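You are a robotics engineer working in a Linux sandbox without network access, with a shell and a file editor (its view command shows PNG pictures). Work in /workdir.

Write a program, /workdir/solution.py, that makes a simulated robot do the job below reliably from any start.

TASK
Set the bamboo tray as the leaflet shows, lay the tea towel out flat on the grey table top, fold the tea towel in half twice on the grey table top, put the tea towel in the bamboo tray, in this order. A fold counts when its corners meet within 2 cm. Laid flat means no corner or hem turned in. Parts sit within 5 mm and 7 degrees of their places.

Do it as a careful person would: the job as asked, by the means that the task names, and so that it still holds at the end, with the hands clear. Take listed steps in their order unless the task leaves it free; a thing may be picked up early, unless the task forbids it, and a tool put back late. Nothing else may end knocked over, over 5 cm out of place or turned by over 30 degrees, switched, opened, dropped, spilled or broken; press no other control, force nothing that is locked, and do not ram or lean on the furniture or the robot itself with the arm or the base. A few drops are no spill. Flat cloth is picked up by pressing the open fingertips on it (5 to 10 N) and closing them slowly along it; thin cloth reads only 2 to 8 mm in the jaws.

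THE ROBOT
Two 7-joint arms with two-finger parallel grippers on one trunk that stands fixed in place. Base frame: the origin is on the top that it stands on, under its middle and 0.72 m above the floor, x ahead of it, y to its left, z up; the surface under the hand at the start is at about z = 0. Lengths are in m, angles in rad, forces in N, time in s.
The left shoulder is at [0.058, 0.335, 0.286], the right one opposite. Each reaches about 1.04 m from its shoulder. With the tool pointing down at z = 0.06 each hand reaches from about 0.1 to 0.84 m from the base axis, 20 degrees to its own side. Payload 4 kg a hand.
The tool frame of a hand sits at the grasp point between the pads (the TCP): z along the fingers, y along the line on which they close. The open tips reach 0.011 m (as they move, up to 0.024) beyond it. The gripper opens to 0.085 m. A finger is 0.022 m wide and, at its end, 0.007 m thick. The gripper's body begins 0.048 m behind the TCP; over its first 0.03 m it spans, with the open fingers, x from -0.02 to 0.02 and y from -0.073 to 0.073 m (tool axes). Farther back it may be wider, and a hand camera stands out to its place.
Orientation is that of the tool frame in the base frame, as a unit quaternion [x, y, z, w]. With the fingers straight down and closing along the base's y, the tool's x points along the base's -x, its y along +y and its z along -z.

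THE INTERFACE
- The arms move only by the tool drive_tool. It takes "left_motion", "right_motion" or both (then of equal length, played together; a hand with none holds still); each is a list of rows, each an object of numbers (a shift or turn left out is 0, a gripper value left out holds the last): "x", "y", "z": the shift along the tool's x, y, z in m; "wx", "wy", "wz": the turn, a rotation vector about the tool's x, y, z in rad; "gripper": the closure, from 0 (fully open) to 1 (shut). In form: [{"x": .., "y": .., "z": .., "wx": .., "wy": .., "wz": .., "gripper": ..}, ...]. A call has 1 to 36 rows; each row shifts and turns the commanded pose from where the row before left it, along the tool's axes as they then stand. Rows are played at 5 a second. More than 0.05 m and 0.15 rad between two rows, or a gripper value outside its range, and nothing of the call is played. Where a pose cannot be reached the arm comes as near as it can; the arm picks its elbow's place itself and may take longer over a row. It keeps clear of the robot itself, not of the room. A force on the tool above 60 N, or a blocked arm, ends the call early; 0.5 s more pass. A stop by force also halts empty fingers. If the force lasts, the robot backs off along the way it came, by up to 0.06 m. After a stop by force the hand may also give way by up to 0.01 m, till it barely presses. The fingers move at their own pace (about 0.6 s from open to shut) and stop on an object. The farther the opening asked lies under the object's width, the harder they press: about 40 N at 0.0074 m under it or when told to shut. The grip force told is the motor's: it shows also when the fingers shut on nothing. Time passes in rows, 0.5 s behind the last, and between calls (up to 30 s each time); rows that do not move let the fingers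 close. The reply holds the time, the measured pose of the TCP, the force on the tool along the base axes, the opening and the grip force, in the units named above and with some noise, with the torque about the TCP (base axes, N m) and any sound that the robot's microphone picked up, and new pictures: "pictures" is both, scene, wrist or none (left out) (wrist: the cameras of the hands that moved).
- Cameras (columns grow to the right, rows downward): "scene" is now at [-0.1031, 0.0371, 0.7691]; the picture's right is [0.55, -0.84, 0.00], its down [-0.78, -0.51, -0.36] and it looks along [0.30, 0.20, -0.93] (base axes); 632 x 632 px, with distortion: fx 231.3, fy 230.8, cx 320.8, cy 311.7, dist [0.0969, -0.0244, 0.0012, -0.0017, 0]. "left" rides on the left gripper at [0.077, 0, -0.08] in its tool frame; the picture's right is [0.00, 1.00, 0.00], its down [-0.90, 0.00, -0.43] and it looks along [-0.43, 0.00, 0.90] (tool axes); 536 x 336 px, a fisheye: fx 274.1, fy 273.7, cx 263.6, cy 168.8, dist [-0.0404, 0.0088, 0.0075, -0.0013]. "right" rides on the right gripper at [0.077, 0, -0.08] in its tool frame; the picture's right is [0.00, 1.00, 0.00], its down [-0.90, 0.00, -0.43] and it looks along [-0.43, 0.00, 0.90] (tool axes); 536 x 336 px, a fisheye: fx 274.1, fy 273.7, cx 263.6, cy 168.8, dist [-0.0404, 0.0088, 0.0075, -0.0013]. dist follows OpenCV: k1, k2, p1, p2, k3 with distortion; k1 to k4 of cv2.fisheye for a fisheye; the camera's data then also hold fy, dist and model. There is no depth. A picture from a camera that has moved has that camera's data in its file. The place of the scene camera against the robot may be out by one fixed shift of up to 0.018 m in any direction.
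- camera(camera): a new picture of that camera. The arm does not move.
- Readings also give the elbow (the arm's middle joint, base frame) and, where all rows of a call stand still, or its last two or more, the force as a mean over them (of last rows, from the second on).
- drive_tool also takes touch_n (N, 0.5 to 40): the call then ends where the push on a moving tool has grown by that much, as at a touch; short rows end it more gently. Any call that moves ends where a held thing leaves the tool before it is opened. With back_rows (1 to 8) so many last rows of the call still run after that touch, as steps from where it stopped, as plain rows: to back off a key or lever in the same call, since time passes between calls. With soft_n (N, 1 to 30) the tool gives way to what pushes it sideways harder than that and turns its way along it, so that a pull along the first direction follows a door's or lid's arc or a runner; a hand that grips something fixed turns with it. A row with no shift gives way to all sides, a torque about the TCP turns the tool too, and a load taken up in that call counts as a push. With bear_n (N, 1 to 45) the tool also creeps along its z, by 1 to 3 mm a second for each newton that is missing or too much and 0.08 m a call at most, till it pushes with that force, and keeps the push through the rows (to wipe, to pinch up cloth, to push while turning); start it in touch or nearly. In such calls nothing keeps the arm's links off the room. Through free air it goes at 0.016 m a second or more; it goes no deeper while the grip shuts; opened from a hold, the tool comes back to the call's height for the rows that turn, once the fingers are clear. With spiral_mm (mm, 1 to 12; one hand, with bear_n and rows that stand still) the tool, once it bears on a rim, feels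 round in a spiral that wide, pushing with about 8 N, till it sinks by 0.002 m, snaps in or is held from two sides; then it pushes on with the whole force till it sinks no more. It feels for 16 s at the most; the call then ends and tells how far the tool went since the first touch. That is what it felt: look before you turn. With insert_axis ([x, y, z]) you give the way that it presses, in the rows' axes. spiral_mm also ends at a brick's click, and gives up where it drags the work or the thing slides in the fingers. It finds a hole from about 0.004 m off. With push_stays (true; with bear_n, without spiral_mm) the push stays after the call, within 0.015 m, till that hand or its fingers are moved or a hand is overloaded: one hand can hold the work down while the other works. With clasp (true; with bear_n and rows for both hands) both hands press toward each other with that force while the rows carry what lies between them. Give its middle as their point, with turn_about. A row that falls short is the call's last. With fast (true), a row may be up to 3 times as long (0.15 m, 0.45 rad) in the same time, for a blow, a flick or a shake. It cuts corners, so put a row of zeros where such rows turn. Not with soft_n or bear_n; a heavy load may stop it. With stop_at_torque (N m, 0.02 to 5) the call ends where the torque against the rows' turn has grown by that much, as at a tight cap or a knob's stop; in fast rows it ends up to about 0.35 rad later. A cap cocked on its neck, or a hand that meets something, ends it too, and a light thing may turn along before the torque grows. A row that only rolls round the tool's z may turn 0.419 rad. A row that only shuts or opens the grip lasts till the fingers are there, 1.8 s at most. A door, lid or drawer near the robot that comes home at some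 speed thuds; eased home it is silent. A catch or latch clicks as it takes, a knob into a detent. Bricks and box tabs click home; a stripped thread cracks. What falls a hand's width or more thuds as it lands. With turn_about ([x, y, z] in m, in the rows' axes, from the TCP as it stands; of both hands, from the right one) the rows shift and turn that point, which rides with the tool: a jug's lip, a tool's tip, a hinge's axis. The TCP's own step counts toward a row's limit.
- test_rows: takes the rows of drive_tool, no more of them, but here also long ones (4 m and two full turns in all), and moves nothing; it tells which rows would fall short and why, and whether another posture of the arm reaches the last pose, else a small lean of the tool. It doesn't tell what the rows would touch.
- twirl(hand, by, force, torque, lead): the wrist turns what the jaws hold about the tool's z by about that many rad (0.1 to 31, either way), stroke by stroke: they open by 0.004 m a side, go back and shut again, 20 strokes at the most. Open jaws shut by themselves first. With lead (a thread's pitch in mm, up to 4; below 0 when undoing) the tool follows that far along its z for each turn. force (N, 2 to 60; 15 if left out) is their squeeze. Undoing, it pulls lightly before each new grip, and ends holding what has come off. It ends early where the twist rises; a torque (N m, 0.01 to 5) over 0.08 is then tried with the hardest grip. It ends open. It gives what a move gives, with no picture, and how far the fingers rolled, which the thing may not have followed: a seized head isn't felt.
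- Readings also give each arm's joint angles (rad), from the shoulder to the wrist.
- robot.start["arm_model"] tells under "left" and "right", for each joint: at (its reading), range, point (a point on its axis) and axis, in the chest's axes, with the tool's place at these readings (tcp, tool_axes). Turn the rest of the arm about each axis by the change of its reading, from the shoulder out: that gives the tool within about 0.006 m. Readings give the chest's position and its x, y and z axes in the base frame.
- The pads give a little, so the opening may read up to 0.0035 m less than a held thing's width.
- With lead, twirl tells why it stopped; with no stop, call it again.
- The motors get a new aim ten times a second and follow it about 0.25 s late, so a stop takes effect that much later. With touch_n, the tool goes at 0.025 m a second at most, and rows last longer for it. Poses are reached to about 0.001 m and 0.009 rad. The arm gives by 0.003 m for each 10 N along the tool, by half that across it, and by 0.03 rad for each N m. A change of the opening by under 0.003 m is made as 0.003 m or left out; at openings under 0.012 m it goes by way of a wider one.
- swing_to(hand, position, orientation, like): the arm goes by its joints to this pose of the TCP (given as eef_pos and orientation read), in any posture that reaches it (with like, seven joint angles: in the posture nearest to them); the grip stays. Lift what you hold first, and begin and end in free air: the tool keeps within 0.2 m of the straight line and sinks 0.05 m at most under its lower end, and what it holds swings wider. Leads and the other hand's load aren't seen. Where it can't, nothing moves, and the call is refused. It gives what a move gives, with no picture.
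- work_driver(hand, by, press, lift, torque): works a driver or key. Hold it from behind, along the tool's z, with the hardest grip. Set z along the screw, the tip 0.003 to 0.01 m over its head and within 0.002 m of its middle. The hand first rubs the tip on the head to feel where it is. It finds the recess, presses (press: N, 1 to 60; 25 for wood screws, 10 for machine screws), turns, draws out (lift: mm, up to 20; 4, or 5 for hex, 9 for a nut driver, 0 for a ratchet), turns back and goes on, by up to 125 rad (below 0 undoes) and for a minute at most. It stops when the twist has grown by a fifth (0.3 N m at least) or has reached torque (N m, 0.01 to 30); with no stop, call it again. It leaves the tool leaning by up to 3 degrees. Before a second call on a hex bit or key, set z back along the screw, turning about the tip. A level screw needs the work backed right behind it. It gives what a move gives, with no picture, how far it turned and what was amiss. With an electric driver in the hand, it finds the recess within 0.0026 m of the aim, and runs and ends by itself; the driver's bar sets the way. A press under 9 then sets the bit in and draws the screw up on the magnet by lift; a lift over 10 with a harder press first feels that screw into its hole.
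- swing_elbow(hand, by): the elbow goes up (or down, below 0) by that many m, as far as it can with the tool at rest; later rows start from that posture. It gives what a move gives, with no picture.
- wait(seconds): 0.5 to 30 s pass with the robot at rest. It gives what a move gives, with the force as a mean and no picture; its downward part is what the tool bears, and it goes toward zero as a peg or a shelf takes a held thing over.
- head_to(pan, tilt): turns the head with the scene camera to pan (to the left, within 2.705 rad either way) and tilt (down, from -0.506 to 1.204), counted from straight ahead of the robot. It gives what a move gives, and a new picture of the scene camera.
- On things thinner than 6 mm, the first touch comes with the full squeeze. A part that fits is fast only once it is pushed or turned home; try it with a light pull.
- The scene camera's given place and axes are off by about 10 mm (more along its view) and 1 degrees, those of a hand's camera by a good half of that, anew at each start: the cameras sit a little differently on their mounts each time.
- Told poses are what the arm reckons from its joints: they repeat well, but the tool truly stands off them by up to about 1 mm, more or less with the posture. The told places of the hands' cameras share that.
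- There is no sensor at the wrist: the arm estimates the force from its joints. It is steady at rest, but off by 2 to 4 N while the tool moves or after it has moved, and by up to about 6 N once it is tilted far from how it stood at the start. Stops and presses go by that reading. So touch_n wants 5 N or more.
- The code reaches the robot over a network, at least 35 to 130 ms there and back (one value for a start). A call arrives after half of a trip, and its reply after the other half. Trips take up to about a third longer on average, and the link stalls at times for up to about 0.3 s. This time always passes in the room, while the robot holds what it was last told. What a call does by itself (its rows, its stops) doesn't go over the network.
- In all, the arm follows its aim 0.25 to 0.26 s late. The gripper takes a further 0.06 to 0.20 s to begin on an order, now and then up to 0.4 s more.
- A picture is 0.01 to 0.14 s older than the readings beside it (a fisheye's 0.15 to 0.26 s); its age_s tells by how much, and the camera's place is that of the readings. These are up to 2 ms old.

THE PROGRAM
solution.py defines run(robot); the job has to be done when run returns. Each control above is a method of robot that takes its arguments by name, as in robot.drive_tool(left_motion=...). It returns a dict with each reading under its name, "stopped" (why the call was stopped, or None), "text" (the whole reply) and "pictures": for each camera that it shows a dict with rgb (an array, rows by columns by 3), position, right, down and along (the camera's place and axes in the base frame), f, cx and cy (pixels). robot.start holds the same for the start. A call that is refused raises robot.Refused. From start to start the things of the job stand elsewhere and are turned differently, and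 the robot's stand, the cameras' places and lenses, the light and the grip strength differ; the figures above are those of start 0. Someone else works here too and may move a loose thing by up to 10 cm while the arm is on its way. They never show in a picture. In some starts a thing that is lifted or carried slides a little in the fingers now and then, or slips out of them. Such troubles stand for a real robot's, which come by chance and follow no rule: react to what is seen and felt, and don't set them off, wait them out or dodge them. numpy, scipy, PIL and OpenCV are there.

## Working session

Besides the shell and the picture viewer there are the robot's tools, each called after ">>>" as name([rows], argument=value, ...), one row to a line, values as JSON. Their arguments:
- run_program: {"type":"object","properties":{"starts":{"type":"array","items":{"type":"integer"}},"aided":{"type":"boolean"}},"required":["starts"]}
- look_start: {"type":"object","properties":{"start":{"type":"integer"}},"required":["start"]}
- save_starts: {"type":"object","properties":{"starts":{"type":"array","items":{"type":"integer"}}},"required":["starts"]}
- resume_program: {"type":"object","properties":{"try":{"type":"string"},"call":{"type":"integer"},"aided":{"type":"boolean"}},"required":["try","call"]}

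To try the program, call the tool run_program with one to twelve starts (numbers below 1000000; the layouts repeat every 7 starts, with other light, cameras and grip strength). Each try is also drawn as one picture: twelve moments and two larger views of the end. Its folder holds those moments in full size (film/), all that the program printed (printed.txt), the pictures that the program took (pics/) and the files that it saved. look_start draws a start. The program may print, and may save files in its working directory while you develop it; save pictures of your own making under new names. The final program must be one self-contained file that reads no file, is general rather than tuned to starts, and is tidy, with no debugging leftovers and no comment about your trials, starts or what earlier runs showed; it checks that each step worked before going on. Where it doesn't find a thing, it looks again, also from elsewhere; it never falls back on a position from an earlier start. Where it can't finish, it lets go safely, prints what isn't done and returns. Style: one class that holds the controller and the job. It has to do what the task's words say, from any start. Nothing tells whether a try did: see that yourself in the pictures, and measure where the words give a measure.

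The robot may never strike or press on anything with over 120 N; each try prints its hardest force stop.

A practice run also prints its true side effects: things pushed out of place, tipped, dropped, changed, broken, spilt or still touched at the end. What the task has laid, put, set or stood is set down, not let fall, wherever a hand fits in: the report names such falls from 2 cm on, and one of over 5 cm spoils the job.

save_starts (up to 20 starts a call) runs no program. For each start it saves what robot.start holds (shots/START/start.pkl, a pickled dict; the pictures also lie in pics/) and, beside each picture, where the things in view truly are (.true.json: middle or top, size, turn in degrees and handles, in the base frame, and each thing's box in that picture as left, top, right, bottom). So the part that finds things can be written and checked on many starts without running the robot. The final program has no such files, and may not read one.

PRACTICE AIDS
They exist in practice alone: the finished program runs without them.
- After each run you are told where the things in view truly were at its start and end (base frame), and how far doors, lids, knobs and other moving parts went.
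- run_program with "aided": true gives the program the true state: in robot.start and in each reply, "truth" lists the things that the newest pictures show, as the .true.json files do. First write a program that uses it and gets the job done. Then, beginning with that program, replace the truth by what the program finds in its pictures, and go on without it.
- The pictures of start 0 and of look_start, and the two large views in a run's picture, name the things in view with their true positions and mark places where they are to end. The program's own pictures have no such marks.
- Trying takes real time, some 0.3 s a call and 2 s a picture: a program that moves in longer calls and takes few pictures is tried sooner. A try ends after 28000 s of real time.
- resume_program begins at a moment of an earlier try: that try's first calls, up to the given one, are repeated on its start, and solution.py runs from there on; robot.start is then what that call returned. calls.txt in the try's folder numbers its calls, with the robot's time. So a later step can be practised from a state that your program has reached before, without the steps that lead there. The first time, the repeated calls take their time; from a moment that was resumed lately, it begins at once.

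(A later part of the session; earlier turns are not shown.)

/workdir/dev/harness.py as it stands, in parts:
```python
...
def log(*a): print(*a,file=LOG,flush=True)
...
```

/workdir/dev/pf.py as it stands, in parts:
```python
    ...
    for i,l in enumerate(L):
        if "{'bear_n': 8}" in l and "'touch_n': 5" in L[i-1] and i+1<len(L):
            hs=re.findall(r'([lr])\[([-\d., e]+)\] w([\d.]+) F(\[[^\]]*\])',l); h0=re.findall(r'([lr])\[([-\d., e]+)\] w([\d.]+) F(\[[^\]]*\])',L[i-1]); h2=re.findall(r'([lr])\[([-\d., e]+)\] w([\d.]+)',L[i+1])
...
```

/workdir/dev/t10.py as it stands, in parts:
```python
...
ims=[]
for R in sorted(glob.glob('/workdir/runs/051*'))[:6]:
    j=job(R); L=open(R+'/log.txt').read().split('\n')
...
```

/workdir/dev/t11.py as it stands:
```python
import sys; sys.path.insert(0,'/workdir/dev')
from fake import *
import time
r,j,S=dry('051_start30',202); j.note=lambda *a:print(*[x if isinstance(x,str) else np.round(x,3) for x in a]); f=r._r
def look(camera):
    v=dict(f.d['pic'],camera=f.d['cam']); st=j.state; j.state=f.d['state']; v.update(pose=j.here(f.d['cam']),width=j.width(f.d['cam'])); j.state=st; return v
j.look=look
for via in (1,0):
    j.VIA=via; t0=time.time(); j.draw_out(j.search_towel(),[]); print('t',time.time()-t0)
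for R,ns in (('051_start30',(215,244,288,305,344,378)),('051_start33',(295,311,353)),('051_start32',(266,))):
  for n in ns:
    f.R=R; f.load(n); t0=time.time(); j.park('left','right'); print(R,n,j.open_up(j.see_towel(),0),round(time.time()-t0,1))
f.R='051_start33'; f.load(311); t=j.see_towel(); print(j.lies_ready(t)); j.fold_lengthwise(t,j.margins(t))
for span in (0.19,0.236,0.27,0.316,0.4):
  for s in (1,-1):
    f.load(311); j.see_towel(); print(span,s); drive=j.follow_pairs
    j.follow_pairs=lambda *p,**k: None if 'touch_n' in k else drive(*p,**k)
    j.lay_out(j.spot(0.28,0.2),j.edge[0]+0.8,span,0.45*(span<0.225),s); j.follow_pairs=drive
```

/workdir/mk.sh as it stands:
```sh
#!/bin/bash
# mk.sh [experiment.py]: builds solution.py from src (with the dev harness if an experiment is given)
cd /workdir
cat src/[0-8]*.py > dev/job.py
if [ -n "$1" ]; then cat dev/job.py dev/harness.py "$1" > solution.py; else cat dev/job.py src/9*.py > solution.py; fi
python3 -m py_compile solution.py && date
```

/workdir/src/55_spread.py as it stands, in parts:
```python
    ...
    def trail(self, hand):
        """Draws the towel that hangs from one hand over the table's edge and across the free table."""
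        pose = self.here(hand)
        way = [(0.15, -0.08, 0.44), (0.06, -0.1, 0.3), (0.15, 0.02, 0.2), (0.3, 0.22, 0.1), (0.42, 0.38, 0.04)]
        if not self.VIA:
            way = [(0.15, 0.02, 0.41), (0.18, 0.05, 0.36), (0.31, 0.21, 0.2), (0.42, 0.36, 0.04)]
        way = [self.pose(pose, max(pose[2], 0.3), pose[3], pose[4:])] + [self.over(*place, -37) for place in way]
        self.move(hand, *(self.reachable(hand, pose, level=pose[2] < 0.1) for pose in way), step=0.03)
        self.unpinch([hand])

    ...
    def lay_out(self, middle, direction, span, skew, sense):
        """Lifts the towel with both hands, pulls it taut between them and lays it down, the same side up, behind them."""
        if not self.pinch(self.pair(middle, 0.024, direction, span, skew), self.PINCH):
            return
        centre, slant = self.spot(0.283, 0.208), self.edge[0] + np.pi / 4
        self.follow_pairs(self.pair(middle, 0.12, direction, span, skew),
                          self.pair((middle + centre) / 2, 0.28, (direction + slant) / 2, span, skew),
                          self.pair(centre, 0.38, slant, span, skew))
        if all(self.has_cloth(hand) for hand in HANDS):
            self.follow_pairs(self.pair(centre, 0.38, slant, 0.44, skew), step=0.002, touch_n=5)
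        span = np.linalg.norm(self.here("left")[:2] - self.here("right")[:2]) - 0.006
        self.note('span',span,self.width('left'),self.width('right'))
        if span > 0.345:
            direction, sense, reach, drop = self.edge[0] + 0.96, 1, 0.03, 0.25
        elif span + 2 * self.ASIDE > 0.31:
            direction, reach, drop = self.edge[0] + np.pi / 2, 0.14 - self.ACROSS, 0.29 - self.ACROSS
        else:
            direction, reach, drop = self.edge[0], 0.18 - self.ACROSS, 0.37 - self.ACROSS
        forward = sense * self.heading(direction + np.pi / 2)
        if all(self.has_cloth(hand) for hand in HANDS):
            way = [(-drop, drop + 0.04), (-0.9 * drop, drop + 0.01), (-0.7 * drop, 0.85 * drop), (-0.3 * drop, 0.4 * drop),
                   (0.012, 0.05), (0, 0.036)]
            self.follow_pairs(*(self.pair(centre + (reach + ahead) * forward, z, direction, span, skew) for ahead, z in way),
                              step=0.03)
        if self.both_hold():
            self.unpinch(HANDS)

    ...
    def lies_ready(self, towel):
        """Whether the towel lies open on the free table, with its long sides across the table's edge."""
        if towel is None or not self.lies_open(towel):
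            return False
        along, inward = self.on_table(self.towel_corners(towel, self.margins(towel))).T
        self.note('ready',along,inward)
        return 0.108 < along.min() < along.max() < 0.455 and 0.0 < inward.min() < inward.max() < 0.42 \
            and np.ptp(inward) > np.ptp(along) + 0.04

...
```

```bash
cd /workdir; sed -i 's/self.spot(0.283, 0.208)/self.spot(0.29, 0.2)/; s/direction, sense, reach, drop = self.edge\[0\] + 0.96, 1, 0.03, 0.25/direction, sense, reach, drop = slant, 1, 0, 0.25/; s/(0.3, 0.22, 0.1), (0.42, 0.38, 0.04)/(0.31, 0.2, 0.1), (0.44, 0.36, 0.04)/; s/(0.31, 0.21, 0.2), (0.42, 0.36, 0.04)/(0.31, 0.21, 0.2), (0.44, 0.36, 0.04)/' src/55_spread.py; ./mk.sh dev/c2.py; python3 dev/t11.py 2>&1 | grep -v "^span" | uniq | cut -c1-90 | head -70
```

```text
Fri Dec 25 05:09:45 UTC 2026
draw [0.944 0.524]
t 0.4395713806152344
draw [0.944 0.524]
t 0.32275390625
grips 0.271 [0.297 0.273] 85.534 0.182
051_start30 215 1 0.6
grips 0.381 [0.301 0.262] 40.604 0.381
051_start30 244 1 0.5
grips 0.424 [0.197 0.241] 94.171 0.235
051_start30 288 1 0.5
grips 0.336 [0.326 0.269] -38.77 0.336
051_start30 305 1 0.4
grips 0.307 [0.317 0.318] 37.246 0.199
051_start30 344 1 0.6
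grips 0.37 [0.404 0.236] 88.846 0.271
051_start30 378 1 0.5
grips 0.476 [0.206 0.19 ] 94.685 0.303
051_start33 295 1 0.5
grips 0.488 [0.183 0.188] 86.873 0.311
051_start33 311 1 0.7
grips 0.471 [0.203 0.192] 92.665 0.307
051_start33 353 1 0.5
grips 0.366 [0.286 0.34 ] -2.117 0.259
051_start32 266 1 0.4
ready [[0.138 0.417]
 [0.155 0.435]] [[ 0.013 -0.001]
 [ 0.367  0.357]]
False
0.19 1
0.19 -1
0.236 1
0.236 -1
0.27 1
0.27 -1
0.316 1
0.316 -1
0.4 1
0.4 -1
```

```bash
cd /workdir; sed -i 's/return 0.108 < along.min() < along.max() < 0.455 and 0.0 < inward.min() < inward.max() < 0.42/return 0.108 < along.min() < along.max() < 0.49 and 0.0 < inward.min() < inward.max() < 0.43/; s/direction, reach, drop = self.edge\[0\], 0.18 - self.ACROSS, 0.37/direction, reach, drop = self.edge[0], 0.18 + 0.006 * sense - self.ACROSS, 0.37/' src/55_spread.py; ./mk.sh dev/c2.py
```

```text
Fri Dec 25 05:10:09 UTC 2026
```

>>> run_program(starts=[38,39,40,41,42,43,44,45,46,47,48,49], aided=true)

```text
start 38: the program ran to its end; ended at 673 s after 325 calls; force stops 0; side effects: none; picture: runs/053_start38/film.png
truly, at the start (base frame, m): brewing cup middle [0.368, 0.116, 0.037], turned 48.0 degrees; steel infuser middle [0.261, -0.003, 0.032], turned 48.0 degrees; china lid middle [0.382, 0.009, 0.021], turned 48.0 degrees; tasting bowl middle [0.322, -0.058, 0.027], turned 48.0 degrees; sample jar middle [0.438, 0.066, 0.032], turned 48.0 degrees; sand timer middle [0.311, 0.06, 0.042], turned 48.0 degrees; tea towel middle [0.588, 0.655, 0.017], its own corners [[0.648, 0.542, 0.001], [0.746, 0.611, 0.001], [0.558, 0.821, 0.001], [0.446, 0.727, 0.001]], 43% lying open; grey table top top [0.235, 0.289, 0.0], turned -135.0 degrees; bamboo tray top [0.589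, 0.309, 0.006], turned 45.0 degrees; short parts board middle [0.344, 0.03, 0.003], turned 48.0 degrees; tasting leaflet middle [0.204, 0.595, 0.133], turned 58.0 degrees; bamboo tray middle [0.56, 0.338, 0.012], turned 45.0 degrees
truly, at the end (base frame, m): brewing cup middle [0.413, 0.354, 0.037], turned 77.0 degrees; steel infuser middle [0.412, 0.354, 0.052], turned 87.0 degrees; china lid middle [0.413, 0.355, 0.086], turned 77.0 degrees; tasting bowl middle [0.468, 0.409, 0.027], turned 76.0 degrees; sample jar middle [0.517, 0.458, 0.032], turned 77.0 degrees; sand timer middle [0.555, 0.495, 0.042], turned 77.0 degrees; tea towel middle [0.317, 0.073, 0.003], its own corners [[0.363, -0.14, 0.001], [0.519, 0.012, 0.001], [0.304, 0.286, 0.004], [0.185, 0.172, 0.001]], 81% lying open; grey table top top [0.235, 0.289, 0.0], turned -135.0 degrees; bamboo tray top [0.589, 0.309, 0.006], turned 45.0 degrees; bamboo tray middle [0.56, 0.338, 0.012], turned 45.0 degrees; tasting leaflet middle [0.204, 0.595, 0.133], turned 58.0 degrees

start 39: the program ran to its end; ended at 706 s after 334 calls; force stops 0; side effects: none; picture: runs/053_start39/film.png
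truly, at the start (base frame, m): brewing cup middle [0.408, 0.124, 0.037], turned 40.0 degrees; steel infuser middle [0.286, 0.02, 0.032], turned 40.0 degrees; china lid middle [0.408, 0.016, 0.021], turned 40.0 degrees; tasting bowl middle [0.339, -0.042, 0.027], turned 40.0 degrees; sample jar middle [0.471, 0.065, 0.032], turned 40.0 degrees; sand timer middle [0.344, 0.076, 0.042], turned 40.0 degrees; tea towel middle [0.589, 0.655, 0.017], its own corners [[0.648, 0.542, 0.001], [0.747, 0.611, 0.001], [0.558, 0.821, 0.001], [0.446, 0.727, 0.001]], 43% lying open; grey table top top [0.235, 0.288, 0.0], turned -135.0 degrees; bamboo tray top [0.589, 0.309, 0.006], turned 45.0 degrees; short parts board middle [0.373, 0.041, 0.003], turned 40.0 degrees; tasting leaflet middle [0.189, 0.62, 0.133], turned 41.0 degrees; bamboo tray middle [0.56, 0.338, 0.012], turned 45.0 degrees
truly, at the end (base frame, m): brewing cup middle [0.413, 0.354, 0.037], turned 69.0 degrees; steel infuser middle [0.413, 0.354, 0.052], turned 91.0 degrees; china lid middle [0.414, 0.353, 0.086], turned 69.0 degrees; tasting bowl middle [0.47, 0.409, 0.027], turned 69.0 degrees; sample jar middle [0.518, 0.458, 0.032], turned 70.0 degrees; sand timer middle [0.555, 0.495, 0.042], turned 69.0 degrees; tea towel middle [0.334, 0.159, 0.006], its own corners [[0.538, 0.05, 0.007], [0.323, 0.091, 0.001], [0.236, 0.283, 0.001], [0.23, 0.053, 0.001]], 49% lying open; grey table top top [0.235, 0.288, 0.0], turned -135.0 degrees; bamboo tray top [0.589, 0.309, 0.006], turned 45.0 degrees; bamboo tray middle [0.56, 0.338, 0.012], turned 45.0 degrees; tasting leaflet middle [0.189, 0.62, 0.133], turned 41.0 degrees

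start 40: the program ran to its end; ended at 745 s after 347 calls; force stops 0; side effects: none; picture: runs/053_start40/film.png
truly, at the start (base frame, m): brewing cup middle [0.388, 0.118, 0.037], turned 35.0 degrees; steel infuser middle [0.258, 0.025, 0.032], turned 35.0 degrees; china lid middle [0.379, 0.01, 0.021], turned 35.0 degrees; tasting bowl middle [0.306, -0.042, 0.027], turned 35.0 degrees; sample jar middle [0.446, 0.054, 0.032], turned 35.0 degrees; sand timer middle [0.32, 0.075, 0.042], turned 35.0 degrees; tea towel middle [0.588, 0.655, 0.017], its own corners [[0.648, 0.542, 0.001], [0.746, 0.611, 0.001], [0.558, 0.821, 0.001], [0.446, 0.727, 0.001]], 43% lying open; grey table top top [0.235, 0.289, 0.0], turned -135.0 degrees; bamboo tray top [0.589, 0.309, 0.006], turned 45.0 degrees; tasting leaflet middle [0.223, 0.575, 0.133], turned 53.0 degrees; short parts board middle [0.346, 0.039, 0.003], turned 35.0 degrees; bamboo tray middle [0.56, 0.338, 0.012], turned 45.0 degrees
truly, at the end (base frame, m): brewing cup middle [0.414, 0.354, 0.037], turned 64.0 degrees; steel infuser middle [0.414, 0.354, 0.052], turned 84.0 degrees; china lid middle [0.415, 0.355, 0.086], turned 64.0 degrees; tasting bowl middle [0.469, 0.411, 0.027], turned 65.0 degrees; sample jar middle [0.516, 0.458, 0.032], turned 63.0 degrees; sand timer middle [0.555, 0.494, 0.042], turned 64.0 degrees; tea towel middle [0.357, 0.146, 0.012], its own corners [[0.421, -0.017, 0.003], [0.285, 0.011, 0.016], [0.299, 0.16, 0.011], [0.293, 0.245, 0.031]], 37% lying open; grey table top top [0.235, 0.289, 0.0], turned -135.0 degrees; bamboo tray top [0.589, 0.309, 0.006], turned 45.0 degrees; bamboo tray middle [0.56, 0.338, 0.012], turned 45.0 degrees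; tasting leaflet middle [0.223, 0.575, 0.133], turned 53.0 degrees

start 41: the program ran to its end; ended at 690 s after 327 calls; force stops 0; side effects: none; picture: runs/053_start41/film.png
truly, at the start (base frame, m): brewing cup middle [0.402, 0.113, 0.037], turned 34.0 degrees; steel infuser middle [0.27, 0.023, 0.032], turned 34.0 degrees; china lid middle [0.391, 0.006, 0.021], turned 34.0 degrees; tasting bowl middle [0.316, -0.045, 0.027], turned 34.0 degrees; sample jar middle [0.458, 0.048, 0.032], turned 34.0 degrees; sand timer middle [0.333, 0.072, 0.042], turned 34.0 degrees; tea towel middle [0.589, 0.655, 0.017], its own corners [[0.648, 0.542, 0.001], [0.747, 0.611, 0.001], [0.558, 0.821, 0.001], [0.446, 0.727, 0.001]], 43% lying open; grey table top top [0.235, 0.288, 0.0], turned -135.0 degrees; bamboo tray top [0.589, 0.309, 0.006], turned 45.0 degrees; tasting leaflet middle [0.207, 0.612, 0.133], turned 45.0 degrees; short parts board middle [0.359, 0.035, 0.003], turned 34.0 degrees; bamboo tray middle [0.56, 0.338, 0.012], turned 45.0 degrees
truly, at the end (base frame, m): brewing cup middle [0.414, 0.353, 0.037], turned 63.0 degrees; steel infuser middle [0.414, 0.352, 0.052], turned 83.0 degrees; china lid middle [0.415, 0.351, 0.086], turned 63.0 degrees; tasting bowl middle [0.47, 0.409, 0.027], turned 63.0 degrees; sample jar middle [0.518, 0.457, 0.032], turned 62.0 degrees; sand timer middle [0.555, 0.494, 0.042], turned 63.0 degrees; tea towel middle [0.305, 0.08, 0.002], its own corners [[0.351, -0.14, 0.001], [0.497, 0.043, 0.001], [0.276, 0.3, 0.001], [0.093, 0.106, 0.002]], 96% lying open; grey table top top [0.235, 0.288, 0.0], turned -135.0 degrees; bamboo tray top [0.589, 0.309, 0.006], turned 45.0 degrees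; bamboo tray middle [0.56, 0.338, 0.012], turned 45.0 degrees; tasting leaflet middle [0.207, 0.612, 0.133], turned 45.0 degrees

start 42: the program ran to its end; ended at 701 s after 332 calls; force stops 0; side effects: none; picture: runs/053_start42/film.png
truly, at the start (base frame, m): brewing cup middle [0.418, 0.117, 0.037], turned 32.0 degrees; steel infuser middle [0.283, 0.031, 0.032], turned 32.0 degrees; china lid middle [0.403, 0.01, 0.021], turned 32.0 degrees; tasting bowl middle [0.327, -0.038, 0.027], turned 32.0 degrees; sample jar middle [0.472, 0.051, 0.032], turned 32.0 degrees; sand timer middle [0.348, 0.078, 0.042], turned 32.0 degrees; tea towel middle [0.589, 0.655, 0.017], its own corners [[0.648, 0.542, 0.001], [0.747, 0.611, 0.001], [0.558, 0.821, 0.001], [0.446, 0.727, 0.001]], 43% lying open; grey table top top [0.235, 0.288, 0.0], turned -135.0 degrees; bamboo tray top [0.589, 0.309, 0.006], turned 45.0 degrees; short parts board middle [0.372, 0.04, 0.003], turned 32.0 degrees; bamboo tray middle [0.56, 0.338, 0.012], turned 45.0 degrees; tasting leaflet middle [0.19, 0.602, 0.133], turned 45.0 degrees
truly, at the end (base frame, m): brewing cup middle [0.413, 0.352, 0.037], turned 61.0 degrees; steel infuser middle [0.412, 0.351, 0.052], turned 91.0 degrees; china lid middle [0.413, 0.351, 0.086], turned 61.0 degrees; tasting bowl middle [0.469, 0.408, 0.027], turned 61.0 degrees; sample jar middle [0.517, 0.457, 0.032], turned 60.0 degrees; sand timer middle [0.554, 0.494, 0.042], turned 61.0 degrees; tea towel middle [0.35, 0.185, 0.008], its own corners [[0.376, 0.022, 0.003], [0.398, 0.12, 0.024], [0.194, 0.285, 0.001], [0.337, 0.055, 0.019]], 43% lying open; grey table top top [0.235, 0.288, 0.0], turned -135.0 degrees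; bamboo tray top [0.589, 0.309, 0.006], turned 45.0 degrees; bamboo tray middle [0.56, 0.338, 0.012], turned 45.0 degrees; tasting leaflet middle [0.19, 0.602, 0.133], turned 45.0 degrees

start 43: the program ran to its end; ended at 709 s after 336 calls; force stops 0; side effects: none; picture: runs/053_start43/film.png
truly, at the start (base frame, m): brewing cup middle [0.396, 0.122, 0.037], turned 40.0 degrees; steel infuser middle [0.274, 0.019, 0.032], turned 40.0 degrees; china lid middle [0.396, 0.014, 0.021], turned 40.0 degrees; tasting bowl middle [0.327, -0.044, 0.027], turned 40.0 degrees; sample jar middle [0.459, 0.064, 0.032], turned 40.0 degrees; sand timer middle [0.332, 0.074, 0.042], turned 40.0 degrees; tea towel middle [0.588, 0.655, 0.017], its own corners [[0.648, 0.542, 0.001], [0.746, 0.611, 0.001], [0.558, 0.821, 0.001], [0.446, 0.727, 0.001]], 43% lying open; grey table top top [0.235, 0.289, 0.0], turned -135.0 degrees; bamboo tray top [0.589, 0.309, 0.006], turned 45.0 degrees; short parts board middle [0.361, 0.04, 0.003], turned 40.0 degrees; tasting leaflet middle [0.227, 0.585, 0.133], turned 46.0 degrees; bamboo tray middle [0.56, 0.338, 0.012], turned 45.0 degrees
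truly, at the end (base frame, m): brewing cup middle [0.414, 0.354, 0.037], turned 69.0 degrees; steel infuser middle [0.413, 0.355, 0.052], turned 90.0 degrees; china lid middle [0.414, 0.354, 0.086], turned 70.0 degrees; tasting bowl middle [0.469, 0.41, 0.027], turned 69.0 degrees; sample jar middle [0.517, 0.458, 0.032], turned 69.0 degrees; sand timer middle [0.554, 0.496, 0.042], turned 69.0 degrees; tea towel middle [0.36, 0.133, 0.006], its own corners [[0.378, 0.1, 0.001], [0.306, 0.277, 0.003], [0.397, 0.03, 0.005], [0.428, -0.054, 0.001]], 54% lying open; grey table top top [0.235, 0.289, 0.0], turned -135.0 degrees; bamboo tray top [0.589, 0.309, 0.006], turned 45.0 degrees; bamboo tray middle [0.56, 0.338, 0.012], turned 45.0 degrees; tasting leaflet middle [0.227, 0.585, 0.133], turned 46.0 degrees

start 44: the program ran to its end; ended at 713 s after 334 calls; force stops 0; side effects: none; picture: runs/053_start44/film.png
truly, at the start (base frame, m): brewing cup middle [0.408, 0.128, 0.037], turned 36.0 degrees; steel infuser middle [0.279, 0.033, 0.032], turned 36.0 degrees; china lid middle [0.4, 0.02, 0.021], turned 36.0 degrees; tasting bowl middle [0.328, -0.033, 0.027], turned 36.0 degrees; sample jar middle [0.467, 0.065, 0.032], turned 36.0 degrees; sand timer middle [0.341, 0.084, 0.042], turned 36.0 degrees; tea towel middle [0.589, 0.655, 0.017], its own corners [[0.648, 0.542, 0.001], [0.747, 0.611, 0.001], [0.558, 0.821, 0.001], [0.446, 0.727, 0.001]], 43% lying open; grey table top top [0.235, 0.288, 0.0], turned -135.0 degrees; bamboo tray top [0.589, 0.309, 0.006], turned 45.0 degrees; short parts board middle [0.367, 0.048, 0.003], turned 36.0 degrees; bamboo tray middle [0.56, 0.338, 0.012], turned 45.0 degrees; tasting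 leaflet middle [0.219, 0.565, 0.133], turned 40.0 degrees
truly, at the end (base frame, m): brewing cup middle [0.414, 0.353, 0.037], turned 65.0 degrees; steel infuser middle [0.414, 0.352, 0.052], turned 91.0 degrees; china lid middle [0.415, 0.352, 0.086], turned 65.0 degrees; tasting bowl middle [0.469, 0.409, 0.027], turned 69.0 degrees; sample jar middle [0.518, 0.457, 0.032], turned 64.0 degrees; sand timer middle [0.554, 0.494, 0.042], turned 65.0 degrees; tea towel middle [0.37, 0.074, 0.005], its own corners [[0.178, 0.019, 0.002], [0.327, -0.074, 0.001], [0.403, 0.021, 0.001], [0.401, 0.201, 0.001]], 71% lying open; grey table top top [0.235, 0.288, 0.0], turned -135.0 degrees; bamboo tray top [0.589, 0.309, 0.006], turned 45.0 degrees; bamboo tray middle [0.56, 0.338, 0.012], turned 45.0 degrees; tasting leaflet middle [0.219, 0.565, 0.133], turned 40.0 degrees

start 45: the program ran to its end; ended at 691 s after 362 calls; force stops 0; side effects: none; picture: runs/053_start45/film.png
truly, at the start (base frame, m): brewing cup middle [0.368, 0.116, 0.037], turned 48.0 degrees; steel infuser middle [0.261, -0.003, 0.032], turned 48.0 degrees; china lid middle [0.382, 0.009, 0.021], turned 48.0 degrees; tasting bowl middle [0.322, -0.058, 0.027], turned 48.0 degrees; sample jar middle [0.438, 0.066, 0.032], turned 48.0 degrees; sand timer middle [0.311, 0.06, 0.042], turned 48.0 degrees; tea towel middle [0.589, 0.655, 0.017], its own corners [[0.648, 0.542, 0.001], [0.747, 0.611, 0.001], [0.558, 0.821, 0.001], [0.446, 0.727, 0.001]], 43% lying open; grey table top top [0.235, 0.288, 0.0], turned -135.0 degrees; bamboo tray top [0.589, 0.309, 0.006], turned 45.0 degrees; short parts board middle [0.344, 0.03, 0.003], turned 48.0 degrees;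 tasting leaflet middle [0.204, 0.595, 0.133], turned 58.0 degrees; bamboo tray middle [0.56, 0.338, 0.012], turned 45.0 degrees
truly, at the end (base frame, m): brewing cup middle [0.414, 0.354, 0.037], turned 77.0 degrees; steel infuser middle [0.413, 0.353, 0.052], turned 86.0 degrees; china lid middle [0.413, 0.354, 0.086], turned 77.0 degrees; tasting bowl middle [0.468, 0.41, 0.027], turned 76.0 degrees; sample jar middle [0.517, 0.458, 0.032], turned 77.0 degrees; sand timer middle [0.554, 0.495, 0.042], turned 78.0 degrees; tea towel middle [0.381, 0.109, 0.006], its own corners [[0.535, -0.041, -0.018], [0.386, -0.023, 0.001], [0.321, 0.288, 0.001], [0.398, 0.091, 0.001]], 41% lying open; grey table top top [0.235, 0.288, 0.0], turned -135.0 degrees; bamboo tray top [0.589, 0.309, 0.006], turned 45.0 degrees; bamboo tray middle [0.56, 0.338, 0.012], turned 45.0 degrees; tasting leaflet middle [0.204, 0.595, 0.133], turned 58.0 degrees

start 46: the program ran to its end; ended at 741 s after 336 calls; force stops 0; side effects: none; picture: runs/053_start46/film.png
truly, at the start (base frame, m): brewing cup middle [0.408, 0.124, 0.037], turned 40.0 degrees; steel infuser middle [0.286, 0.02, 0.032], turned 40.0 degrees; china lid middle [0.408, 0.016, 0.021], turned 40.0 degrees; tasting bowl middle [0.339, -0.042, 0.027], turned 40.0 degrees; sample jar middle [0.471, 0.065, 0.032], turned 40.0 degrees; sand timer middle [0.344, 0.076, 0.042], turned 40.0 degrees; tea towel middle [0.588, 0.655, 0.017], its own corners [[0.648, 0.542, 0.001], [0.746, 0.611, 0.001], [0.558, 0.821, 0.001], [0.446, 0.727, 0.001]], 43% lying open; grey table top top [0.235, 0.289, 0.0], turned -135.0 degrees; bamboo tray top [0.589, 0.309, 0.006], turned 45.0 degrees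; short parts board middle [0.373, 0.041, 0.003], turned 40.0 degrees; bamboo tray middle [0.56, 0.338, 0.012], turned 45.0 degrees; tasting leaflet middle [0.189, 0.62, 0.133], turned 41.0 degrees
truly, at the end (base frame, m): brewing cup middle [0.413, 0.354, 0.037], turned 68.0 degrees; steel infuser middle [0.413, 0.354, 0.052], turned 89.0 degrees; china lid middle [0.414, 0.355, 0.086], turned 68.0 degrees; tasting bowl middle [0.469, 0.41, 0.027], turned 69.0 degrees; sample jar middle [0.517, 0.458, 0.032], turned 67.0 degrees; sand timer middle [0.555, 0.495, 0.042], turned 69.0 degrees; tea towel middle [0.324, 0.142, 0.008], its own corners [[0.334, 0.088, 0.001], [0.304, -0.071, 0.001], [0.34, 0.147, 0.001], [0.331, 0.354, 0.006]], 66% lying open; grey table top top [0.235, 0.289, 0.0], turned -135.0 degrees; bamboo tray top [0.589, 0.309, 0.006], turned 45.0 degrees; bamboo tray middle [0.56, 0.338, 0.012], turned 45.0 degrees; tasting leaflet middle [0.189, 0.62, 0.133], turned 41.0 degrees

start 47: the program ran to its end; ended at 698 s after 345 calls; force stops 0; side effects: none; picture: runs/053_start47/film.png
truly, at the start (base frame, m): brewing cup middle [0.388, 0.118, 0.037], turned 35.0 degrees; steel infuser middle [0.258, 0.025, 0.032], turned 35.0 degrees; china lid middle [0.379, 0.01, 0.021], turned 35.0 degrees; tasting bowl middle [0.306, -0.042, 0.027], turned 35.0 degrees; sample jar middle [0.446, 0.054, 0.032], turned 35.0 degrees; sand timer middle [0.32, 0.075, 0.042], turned 35.0 degrees; tea towel middle [0.588, 0.655, 0.017], its own corners [[0.648, 0.542, 0.001], [0.746, 0.611, 0.001], [0.558, 0.821, 0.001], [0.446, 0.727, 0.001]], 43% lying open; grey table top top [0.235, 0.289, 0.0], turned -135.0 degrees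; bamboo tray top [0.589, 0.309, 0.006], turned 45.0 degrees; short parts board middle [0.346, 0.039, 0.003], turned 35.0 degrees; tasting leaflet middle [0.223, 0.575, 0.133], turned 53.0 degrees; bamboo tray middle [0.56, 0.338, 0.012], turned 45.0 degrees
truly, at the end (base frame, m): brewing cup middle [0.413, 0.352, 0.037], turned 64.0 degrees; steel infuser middle [0.412, 0.351, 0.052], turned 84.0 degrees; china lid middle [0.413, 0.352, 0.086], turned 65.0 degrees; tasting bowl middle [0.469, 0.408, 0.027], turned 65.0 degrees; sample jar middle [0.518, 0.457, 0.032], turned 64.0 degrees; sand timer middle [0.554, 0.494, 0.042], turned 64.0 degrees; tea towel middle [0.358, 0.141, 0.005], its own corners [[0.313, 0.359, 0.003], [0.419, 0.143, 0.001], [0.396, -0.056, 0.005], [0.486, 0.072, 0.001]], 44% lying open; grey table top top [0.235, 0.289, 0.0], turned -135.0 degrees; bamboo tray top [0.589, 0.309, 0.006], turned 45.0 degrees; bamboo tray middle [0.56, 0.338, 0.012], turned 45.0 degrees; tasting leaflet middle [0.223, 0.575, 0.133], turned 53.0 degrees

start 48: the program ran to its end; ended at 729 s after 363 calls; force stops 0; side effects: none; picture: runs/053_start48/film.png
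truly, at the start (base frame, m): brewing cup middle [0.402, 0.113, 0.037], turned 34.0 degrees; steel infuser middle [0.27, 0.023, 0.032], turned 34.0 degrees; china lid middle [0.391, 0.006, 0.021], turned 34.0 degrees; tasting bowl middle [0.316, -0.045, 0.027], turned 34.0 degrees; sample jar middle [0.458, 0.048, 0.032], turned 34.0 degrees; sand timer middle [0.333, 0.072, 0.042], turned 34.0 degrees; tea towel middle [0.589, 0.655, 0.017], its own corners [[0.648, 0.542, 0.001], [0.747, 0.611, 0.001], [0.558, 0.821, 0.001], [0.446, 0.727, 0.001]], 43% lying open; grey table top top [0.235, 0.288, 0.0], turned -135.0 degrees; bamboo tray top [0.589, 0.309, 0.006], turned 45.0 degrees; short parts board middle [0.359, 0.035, 0.003], turned 34.0 degrees; tasting leaflet middle [0.207, 0.612, 0.133], turned 45.0 degrees; bamboo tray middle [0.56, 0.338, 0.012], turned 45.0 degrees
truly, at the end (base frame, m): brewing cup middle [0.414, 0.353, 0.037], turned 62.0 degrees; steel infuser middle [0.414, 0.352, 0.052], turned 83.0 degrees; china lid middle [0.414, 0.352, 0.086], turned 69.0 degrees; tasting bowl middle [0.469, 0.408, 0.027], turned 63.0 degrees; sample jar middle [0.518, 0.458, 0.032], turned 63.0 degrees; sand timer middle [0.554, 0.496, 0.042], turned 60.0 degrees; tea towel middle [0.367, 0.133, 0.007], its own corners [[0.506, -0.034, -0.007], [0.381, 0.027, 0.001], [0.277, 0.337, 0.001], [0.367, 0.083, 0.001]], 39% lying open; grey table top top [0.235, 0.288, 0.0], turned -135.0 degrees; bamboo tray top [0.589, 0.309, 0.006], turned 45.0 degrees; bamboo tray middle [0.56, 0.338, 0.012], turned 45.0 degrees; tasting leaflet middle [0.207, 0.612, 0.133], turned 45.0 degrees

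start 49: the program ran to its end; ended at 669 s after 332 calls; force stops 0; side effects: none; picture: runs/053_start49/film.png
truly, at the start (base frame, m): brewing cup middle [0.418, 0.117, 0.037], turned 32.0 degrees; steel infuser middle [0.283, 0.031, 0.032], turned 32.0 degrees; china lid middle [0.403, 0.01, 0.021], turned 32.0 degrees; tasting bowl middle [0.327, -0.038, 0.027], turned 32.0 degrees; sample jar middle [0.472, 0.051, 0.032], turned 32.0 degrees; sand timer middle [0.348, 0.078, 0.042], turned 32.0 degrees; tea towel middle [0.589, 0.655, 0.017], its own corners [[0.648, 0.542, 0.001], [0.747, 0.611, 0.001], [0.558, 0.821, 0.001], [0.446, 0.727, 0.001]], 43% lying open; grey table top top [0.235, 0.288, 0.0], turned -135.0 degrees; bamboo tray top [0.589, 0.309, 0.006], turned 45.0 degrees; short parts board middle [0.372, 0.04, 0.003], turned 32.0 degrees; tasting leaflet middle [0.19, 0.602, 0.133], turned 45.0 degrees; bamboo tray middle [0.56, 0.338, 0.012], turned 45.0 degrees
truly, at the end (base frame, m): brewing cup middle [0.413, 0.354, 0.037], turned 60.0 degrees; steel infuser middle [0.412, 0.353, 0.052], turned 90.0 degrees; china lid middle [0.413, 0.353, 0.086], turned 61.0 degrees; tasting bowl middle [0.469, 0.41, 0.027], turned 61.0 degrees; sample jar middle [0.517, 0.459, 0.032], turned 61.0 degrees; sand timer middle [0.553, 0.495, 0.042], turned 61.0 degrees; tea towel middle [0.355, 0.137, 0.008], its own corners [[0.219, 0.116, 0.001], [0.338, 0.332, 0.001], [0.415, 0.012, 0.002], [0.505, -0.006, 0.003]], 50% lying open; grey table top top [0.235, 0.288, 0.0], turned -135.0 degrees; bamboo tray top [0.589, 0.309, 0.006], turned 45.0 degrees; bamboo tray middle [0.56, 0.338, 0.012], turned 45.0 degrees;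 tasting leaflet middle [0.19, 0.602, 0.133], turned 45.0 degrees
```

```bash
cd /workdir; for r in runs/053*; do echo -n "${r: -2} "; grep "NOTE X\|NOTE span\|NOTE draw\|NOTE grips" $r/log.txt | awk '/X var/{printf "%s %s %s: ",$4,$5,$6} /shut/{printf " %s",$5} /open/{printf " OPEN[%s %s %s %s]",$5,$6,$7,$8} /draw/{printf " D"} /grips/{printf " g%.2f",$3} /span/{printf "/%.2f",$3}'; echo; done; RES=0.0029 python3 dev/ts.py 8 053_start38 053_start39 053_start40 053_start41 053_start42 053_start43
```

```text
38 0.05 0.045 True:  D 0.48 D 0.43 g0.37/0.42 0.43 D 0.67 g0.37/0.18 0.82 g0.28 0.86 g0.35/0.25 0.77 g0.38/0.31 0.81
39 0.035 0.045 False:  D 0.47 D 0.51 g0.38/0.43 0.56 D 0.59 g0.35/0.19 0.41 D 0.39 D 0.52 g0.21/0.31 0.49
40 0.05 0.022 False:  D 0.5 D 0.52 D 0.42 g0.39/0.43 0.57 D 0.56 g0.41/0.23 0.86 g0.30/0.20 0.94 g0.46/0.31 0.81 g0.50/0.30 0.37
41 0.035 0.022 True:  D 0.46 D 0.45 D 0.48 g0.34/0.38 0.61 g0.32/0.22 0.9 g0.45/0.30 0.94 g0.49/0.31 OPEN[0:0/0/z1 1*24/-3/z1 2*0/-0/z1 3:2/-4/z5] g0.50/0.32 0.96
42 0.035 0.045 False:  D 0.5 D 0.31 D 0.45 D 0.22 D 0.23 D 0.38 D 0.63 g0.28/0.17 0.43
43 0.05 0.022 True:  D 0.41 g0.38/0.28 0.41 D 0.27 D 0.51 g0.27/0.24 0.83 g0.26 0.83 g0.33/0.24 0.8 D 0.56 g0.25 0.54
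44 0.05 0.045 True:  D 0.47 D 0.44 g0.35/0.37 0.41 D 0.58 g0.36 0.58 D 0.51 g0.25/0.15 0.72 g0.31 0.75 g0.31 0.71
45 0.035 0.022 True:  D 0.48 D 0.49 D 0.53 D 0.53 D 0.53 D 0.55 D 0.55 D 0.56 D 0.41
46 0.05 0.022 False:  D 0.48 g0.41/0.33 0.8 g0.29 0.79 g0.37/0.26 0.65 g0.36/0.26 0.82 D 0.36 D 0.46 g0.37/0.43 0.49 D 0.66
47 0.05 0.022 True:  D 0.47 D 0.49 D 0.41 g0.35/0.38 0.49 g0.32/0.22 0.87 g0.35/0.27 0.77 D 0.29 D 0.29 D 0.44
48 0.05 0.022 True:  D 0.51 D 0.51 D 0.44 g0.30/0.25 0.56 g0.31/0.23 0.66 g0.29/0.21 0.74 g0.44/0.28 0.8 g0.38/0.27 0.7 D 0.39
49 0.035 0.045 True:  D 0.49 D 0.5 g0.22/0.20 0.43 D 0.71 g0.31/0.20 0.39 D 0.44 g0.26/0.24 0.43 D 0.5
```

View /workdir/v/a.png

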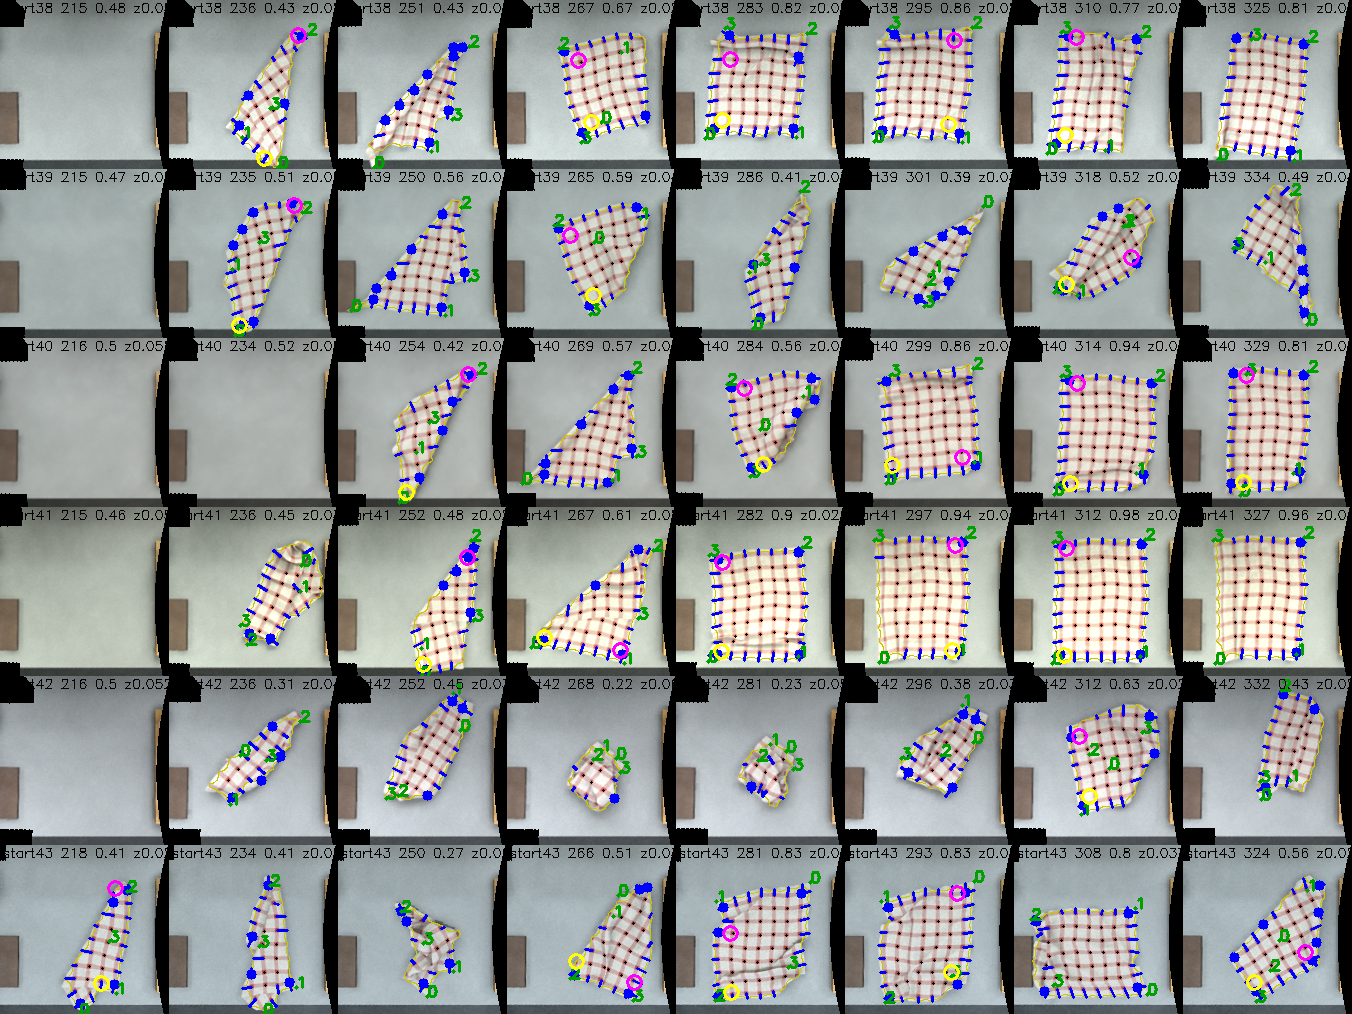

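```bash
cd /workdir; cat > dev/ins.py <<'E'
# ins.py prefix...: for lay-outs: pinch offsets from the true corners, and how these corners lie afterwards
import sys,re,glob,numpy as np
rows=[]
for P in sys.argv[1:]:
  for R in sorted(glob.glob('/workdir/runs/'+P+'*')):
    L=open(R+'/log.txt').read().split('\n'); last=None; cur=None
    for i,l in enumerate(L):
        m=re.match(r'(\d+) camera right towel (\[\[.*\]\]) ([\d.]+) ',l)
        if m:
            c=np.array(eval(m.group(2))); o=float(m.group(3))
            if cur and cur.get('span') and o>0.95 and len(cur.get('h',[]))==2:
                cr=lambda c:np.sign(np.cross(c[2,:2]-c[0,:2],c[3,:2]-c[1,:2]))
                ks=[np.linalg.norm(cur['c'][:,:2]-h,axis=1).argmin() for h in cur['h']]
                for h,k,k2 in zip(cur['h'],ks,ks[::-1]):
                    a=cur['c'][k2,:2]-cur['c'][k,:2]; a/=np.linalg.norm(a); d=h-cur['c'][k,:2]
                    short=np.mean([ (0.28 if {k,n} in({0,1},{2,3}) else 0.36)-np.linalg.norm(c[k,:2]-c[n,:2]) for n in((k+1)%4,(k-1)%4)])
                    rows.append((k%2,int(cr(c)!=cr(cur['c'])),round(d@a*1e3),round(abs(np.cross(a,d))*1e3),round(cur['c'][k,2]*1e3),round(c[k,2]*1e3),round(short*1e3),R[-11:].replace('start',''),m.group(1)))
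            last=c; cur=None
        if l.startswith('NOTE grips'): cur=dict(c=last)
        if cur is not None and "'bear_n': 8" in l and 'h' not in cur: cur['h']=[np.array(eval(x))[:2] for x in re.findall(r' [lr](\[[^\]]*\]) w',l)]
        if cur is not None and l.startswith('NOTE span'): cur['span']=1
print('weak flip aside across z0 -> z short')
for r in sorted(rows):
    if r[1] and r[2]<110: print(*r)
E
python3 dev/ins.py 051 050 2>/dev/null | pr -2 -t -w 110
```

```text
weak flip aside across z0 -> z short		       1 1 -6 12 1 23 30 050_27 408
0 1 11 14 3 1 7 051_33 339			       1 1 -6 40 1 8 45 050_27 311
0 1 11 15 9 12 29 050_26 315			       1 1 -5 33 2 13 47 050_26 345
0 1 12 10 11 1 6 051_33 311			       1 1 0 10 29 1 15 050_25 603
0 1 13 9 11 6 19 050_26 1008			       1 1 4 9 12 1 11 051_33 384
0 1 13 16 1 12 25 050_25 330			       1 1 10 10 10 9 13 050_26 1008
0 1 14 7 8 1 32 050_27 311			       1 1 10 16 2 11 4 051_33 311
0 1 14 12 1 7 8 050_23 328			       1 1 11 13 1 11 12 051_33 339
0 1 14 13 2 1 11 051_33 367			       1 1 11 16 1 18 16 051_33 353
0 1 14 14 1 15 14 051_29 386			       1 1 11 19 1 23 19 051_31 390
0 1 15 5 15 1 1 051_37 381			       1 1 12 12 1 12 15 051_33 367
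0 1 15 14 1 6 12 051_33 384			       1 1 12 13 1 18 14 051_33 325
0 1 15 16 1 18 47 050_27 514			       1 1 13 15 1 13 16 051_36 368
0 1 16 15 3 1 8 051_33 295			       1 1 13 16 1 16 9 051_37 290
0 1 16 16 1 12 11 051_33 353			       1 1 13 16 1 16 14 051_32 358
0 1 16 16 1 16 8 051_37 290			       1 1 14 12 10 1 9 051_31 342
0 1 17 12 3 11 34 050_27 484			       1 1 14 15 6 5 10 051_31 373
0 1 17 17 5 7 6 051_31 357			       1 1 15 9 1 25 21 050_25 330
0 1 18 11 1 6 32 050_27 408			       1 1 15 12 11 3 6 051_37 381
0 1 18 14 2 11 16 050_26 719			       1 1 15 15 1 20 12 050_26 315
0 1 19 11 6 6 24 050_26 345			       1 1 16 12 14 17 14 051_33 295
0 1 19 16 3 7 12 051_33 325			       1 1 16 14 1 13 6 050_24 478
0 1 20 11 1 9 10 051_31 373			       1 1 17 13 1 19 13 051_35 247
0 1 20 12 8 1 16 051_32 374			       1 1 17 17 1 14 11 051_29 386
0 1 20 13 6 4 7 051_31 390			       1 1 20 7 32 3 9 050_26 719
0 1 21 18 1 6 17 051_36 368			       1 1 20 9 1 21 13 050_23 328
0 1 27 11 2 17 9 051_35 277			       1 1 27 3 1 9 73 050_27 514
0 1 27 13 15 20 17 051_31 342			       1 1 28 9 3 6 38 050_27 484
0 1 52 9 4 1 15 051_32 358			       1 1 41 15 1 7 8 051_31 357
0 1 53 8 -2 5 6 050_24 478			       1 1 42 9 1 20 11 051_35 277
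0 1 65 13 1 6 14 050_25 603			       1 1 50 5 8 7 17 051_32 374
0 1 65 19 9 1 6 051_35 247
```

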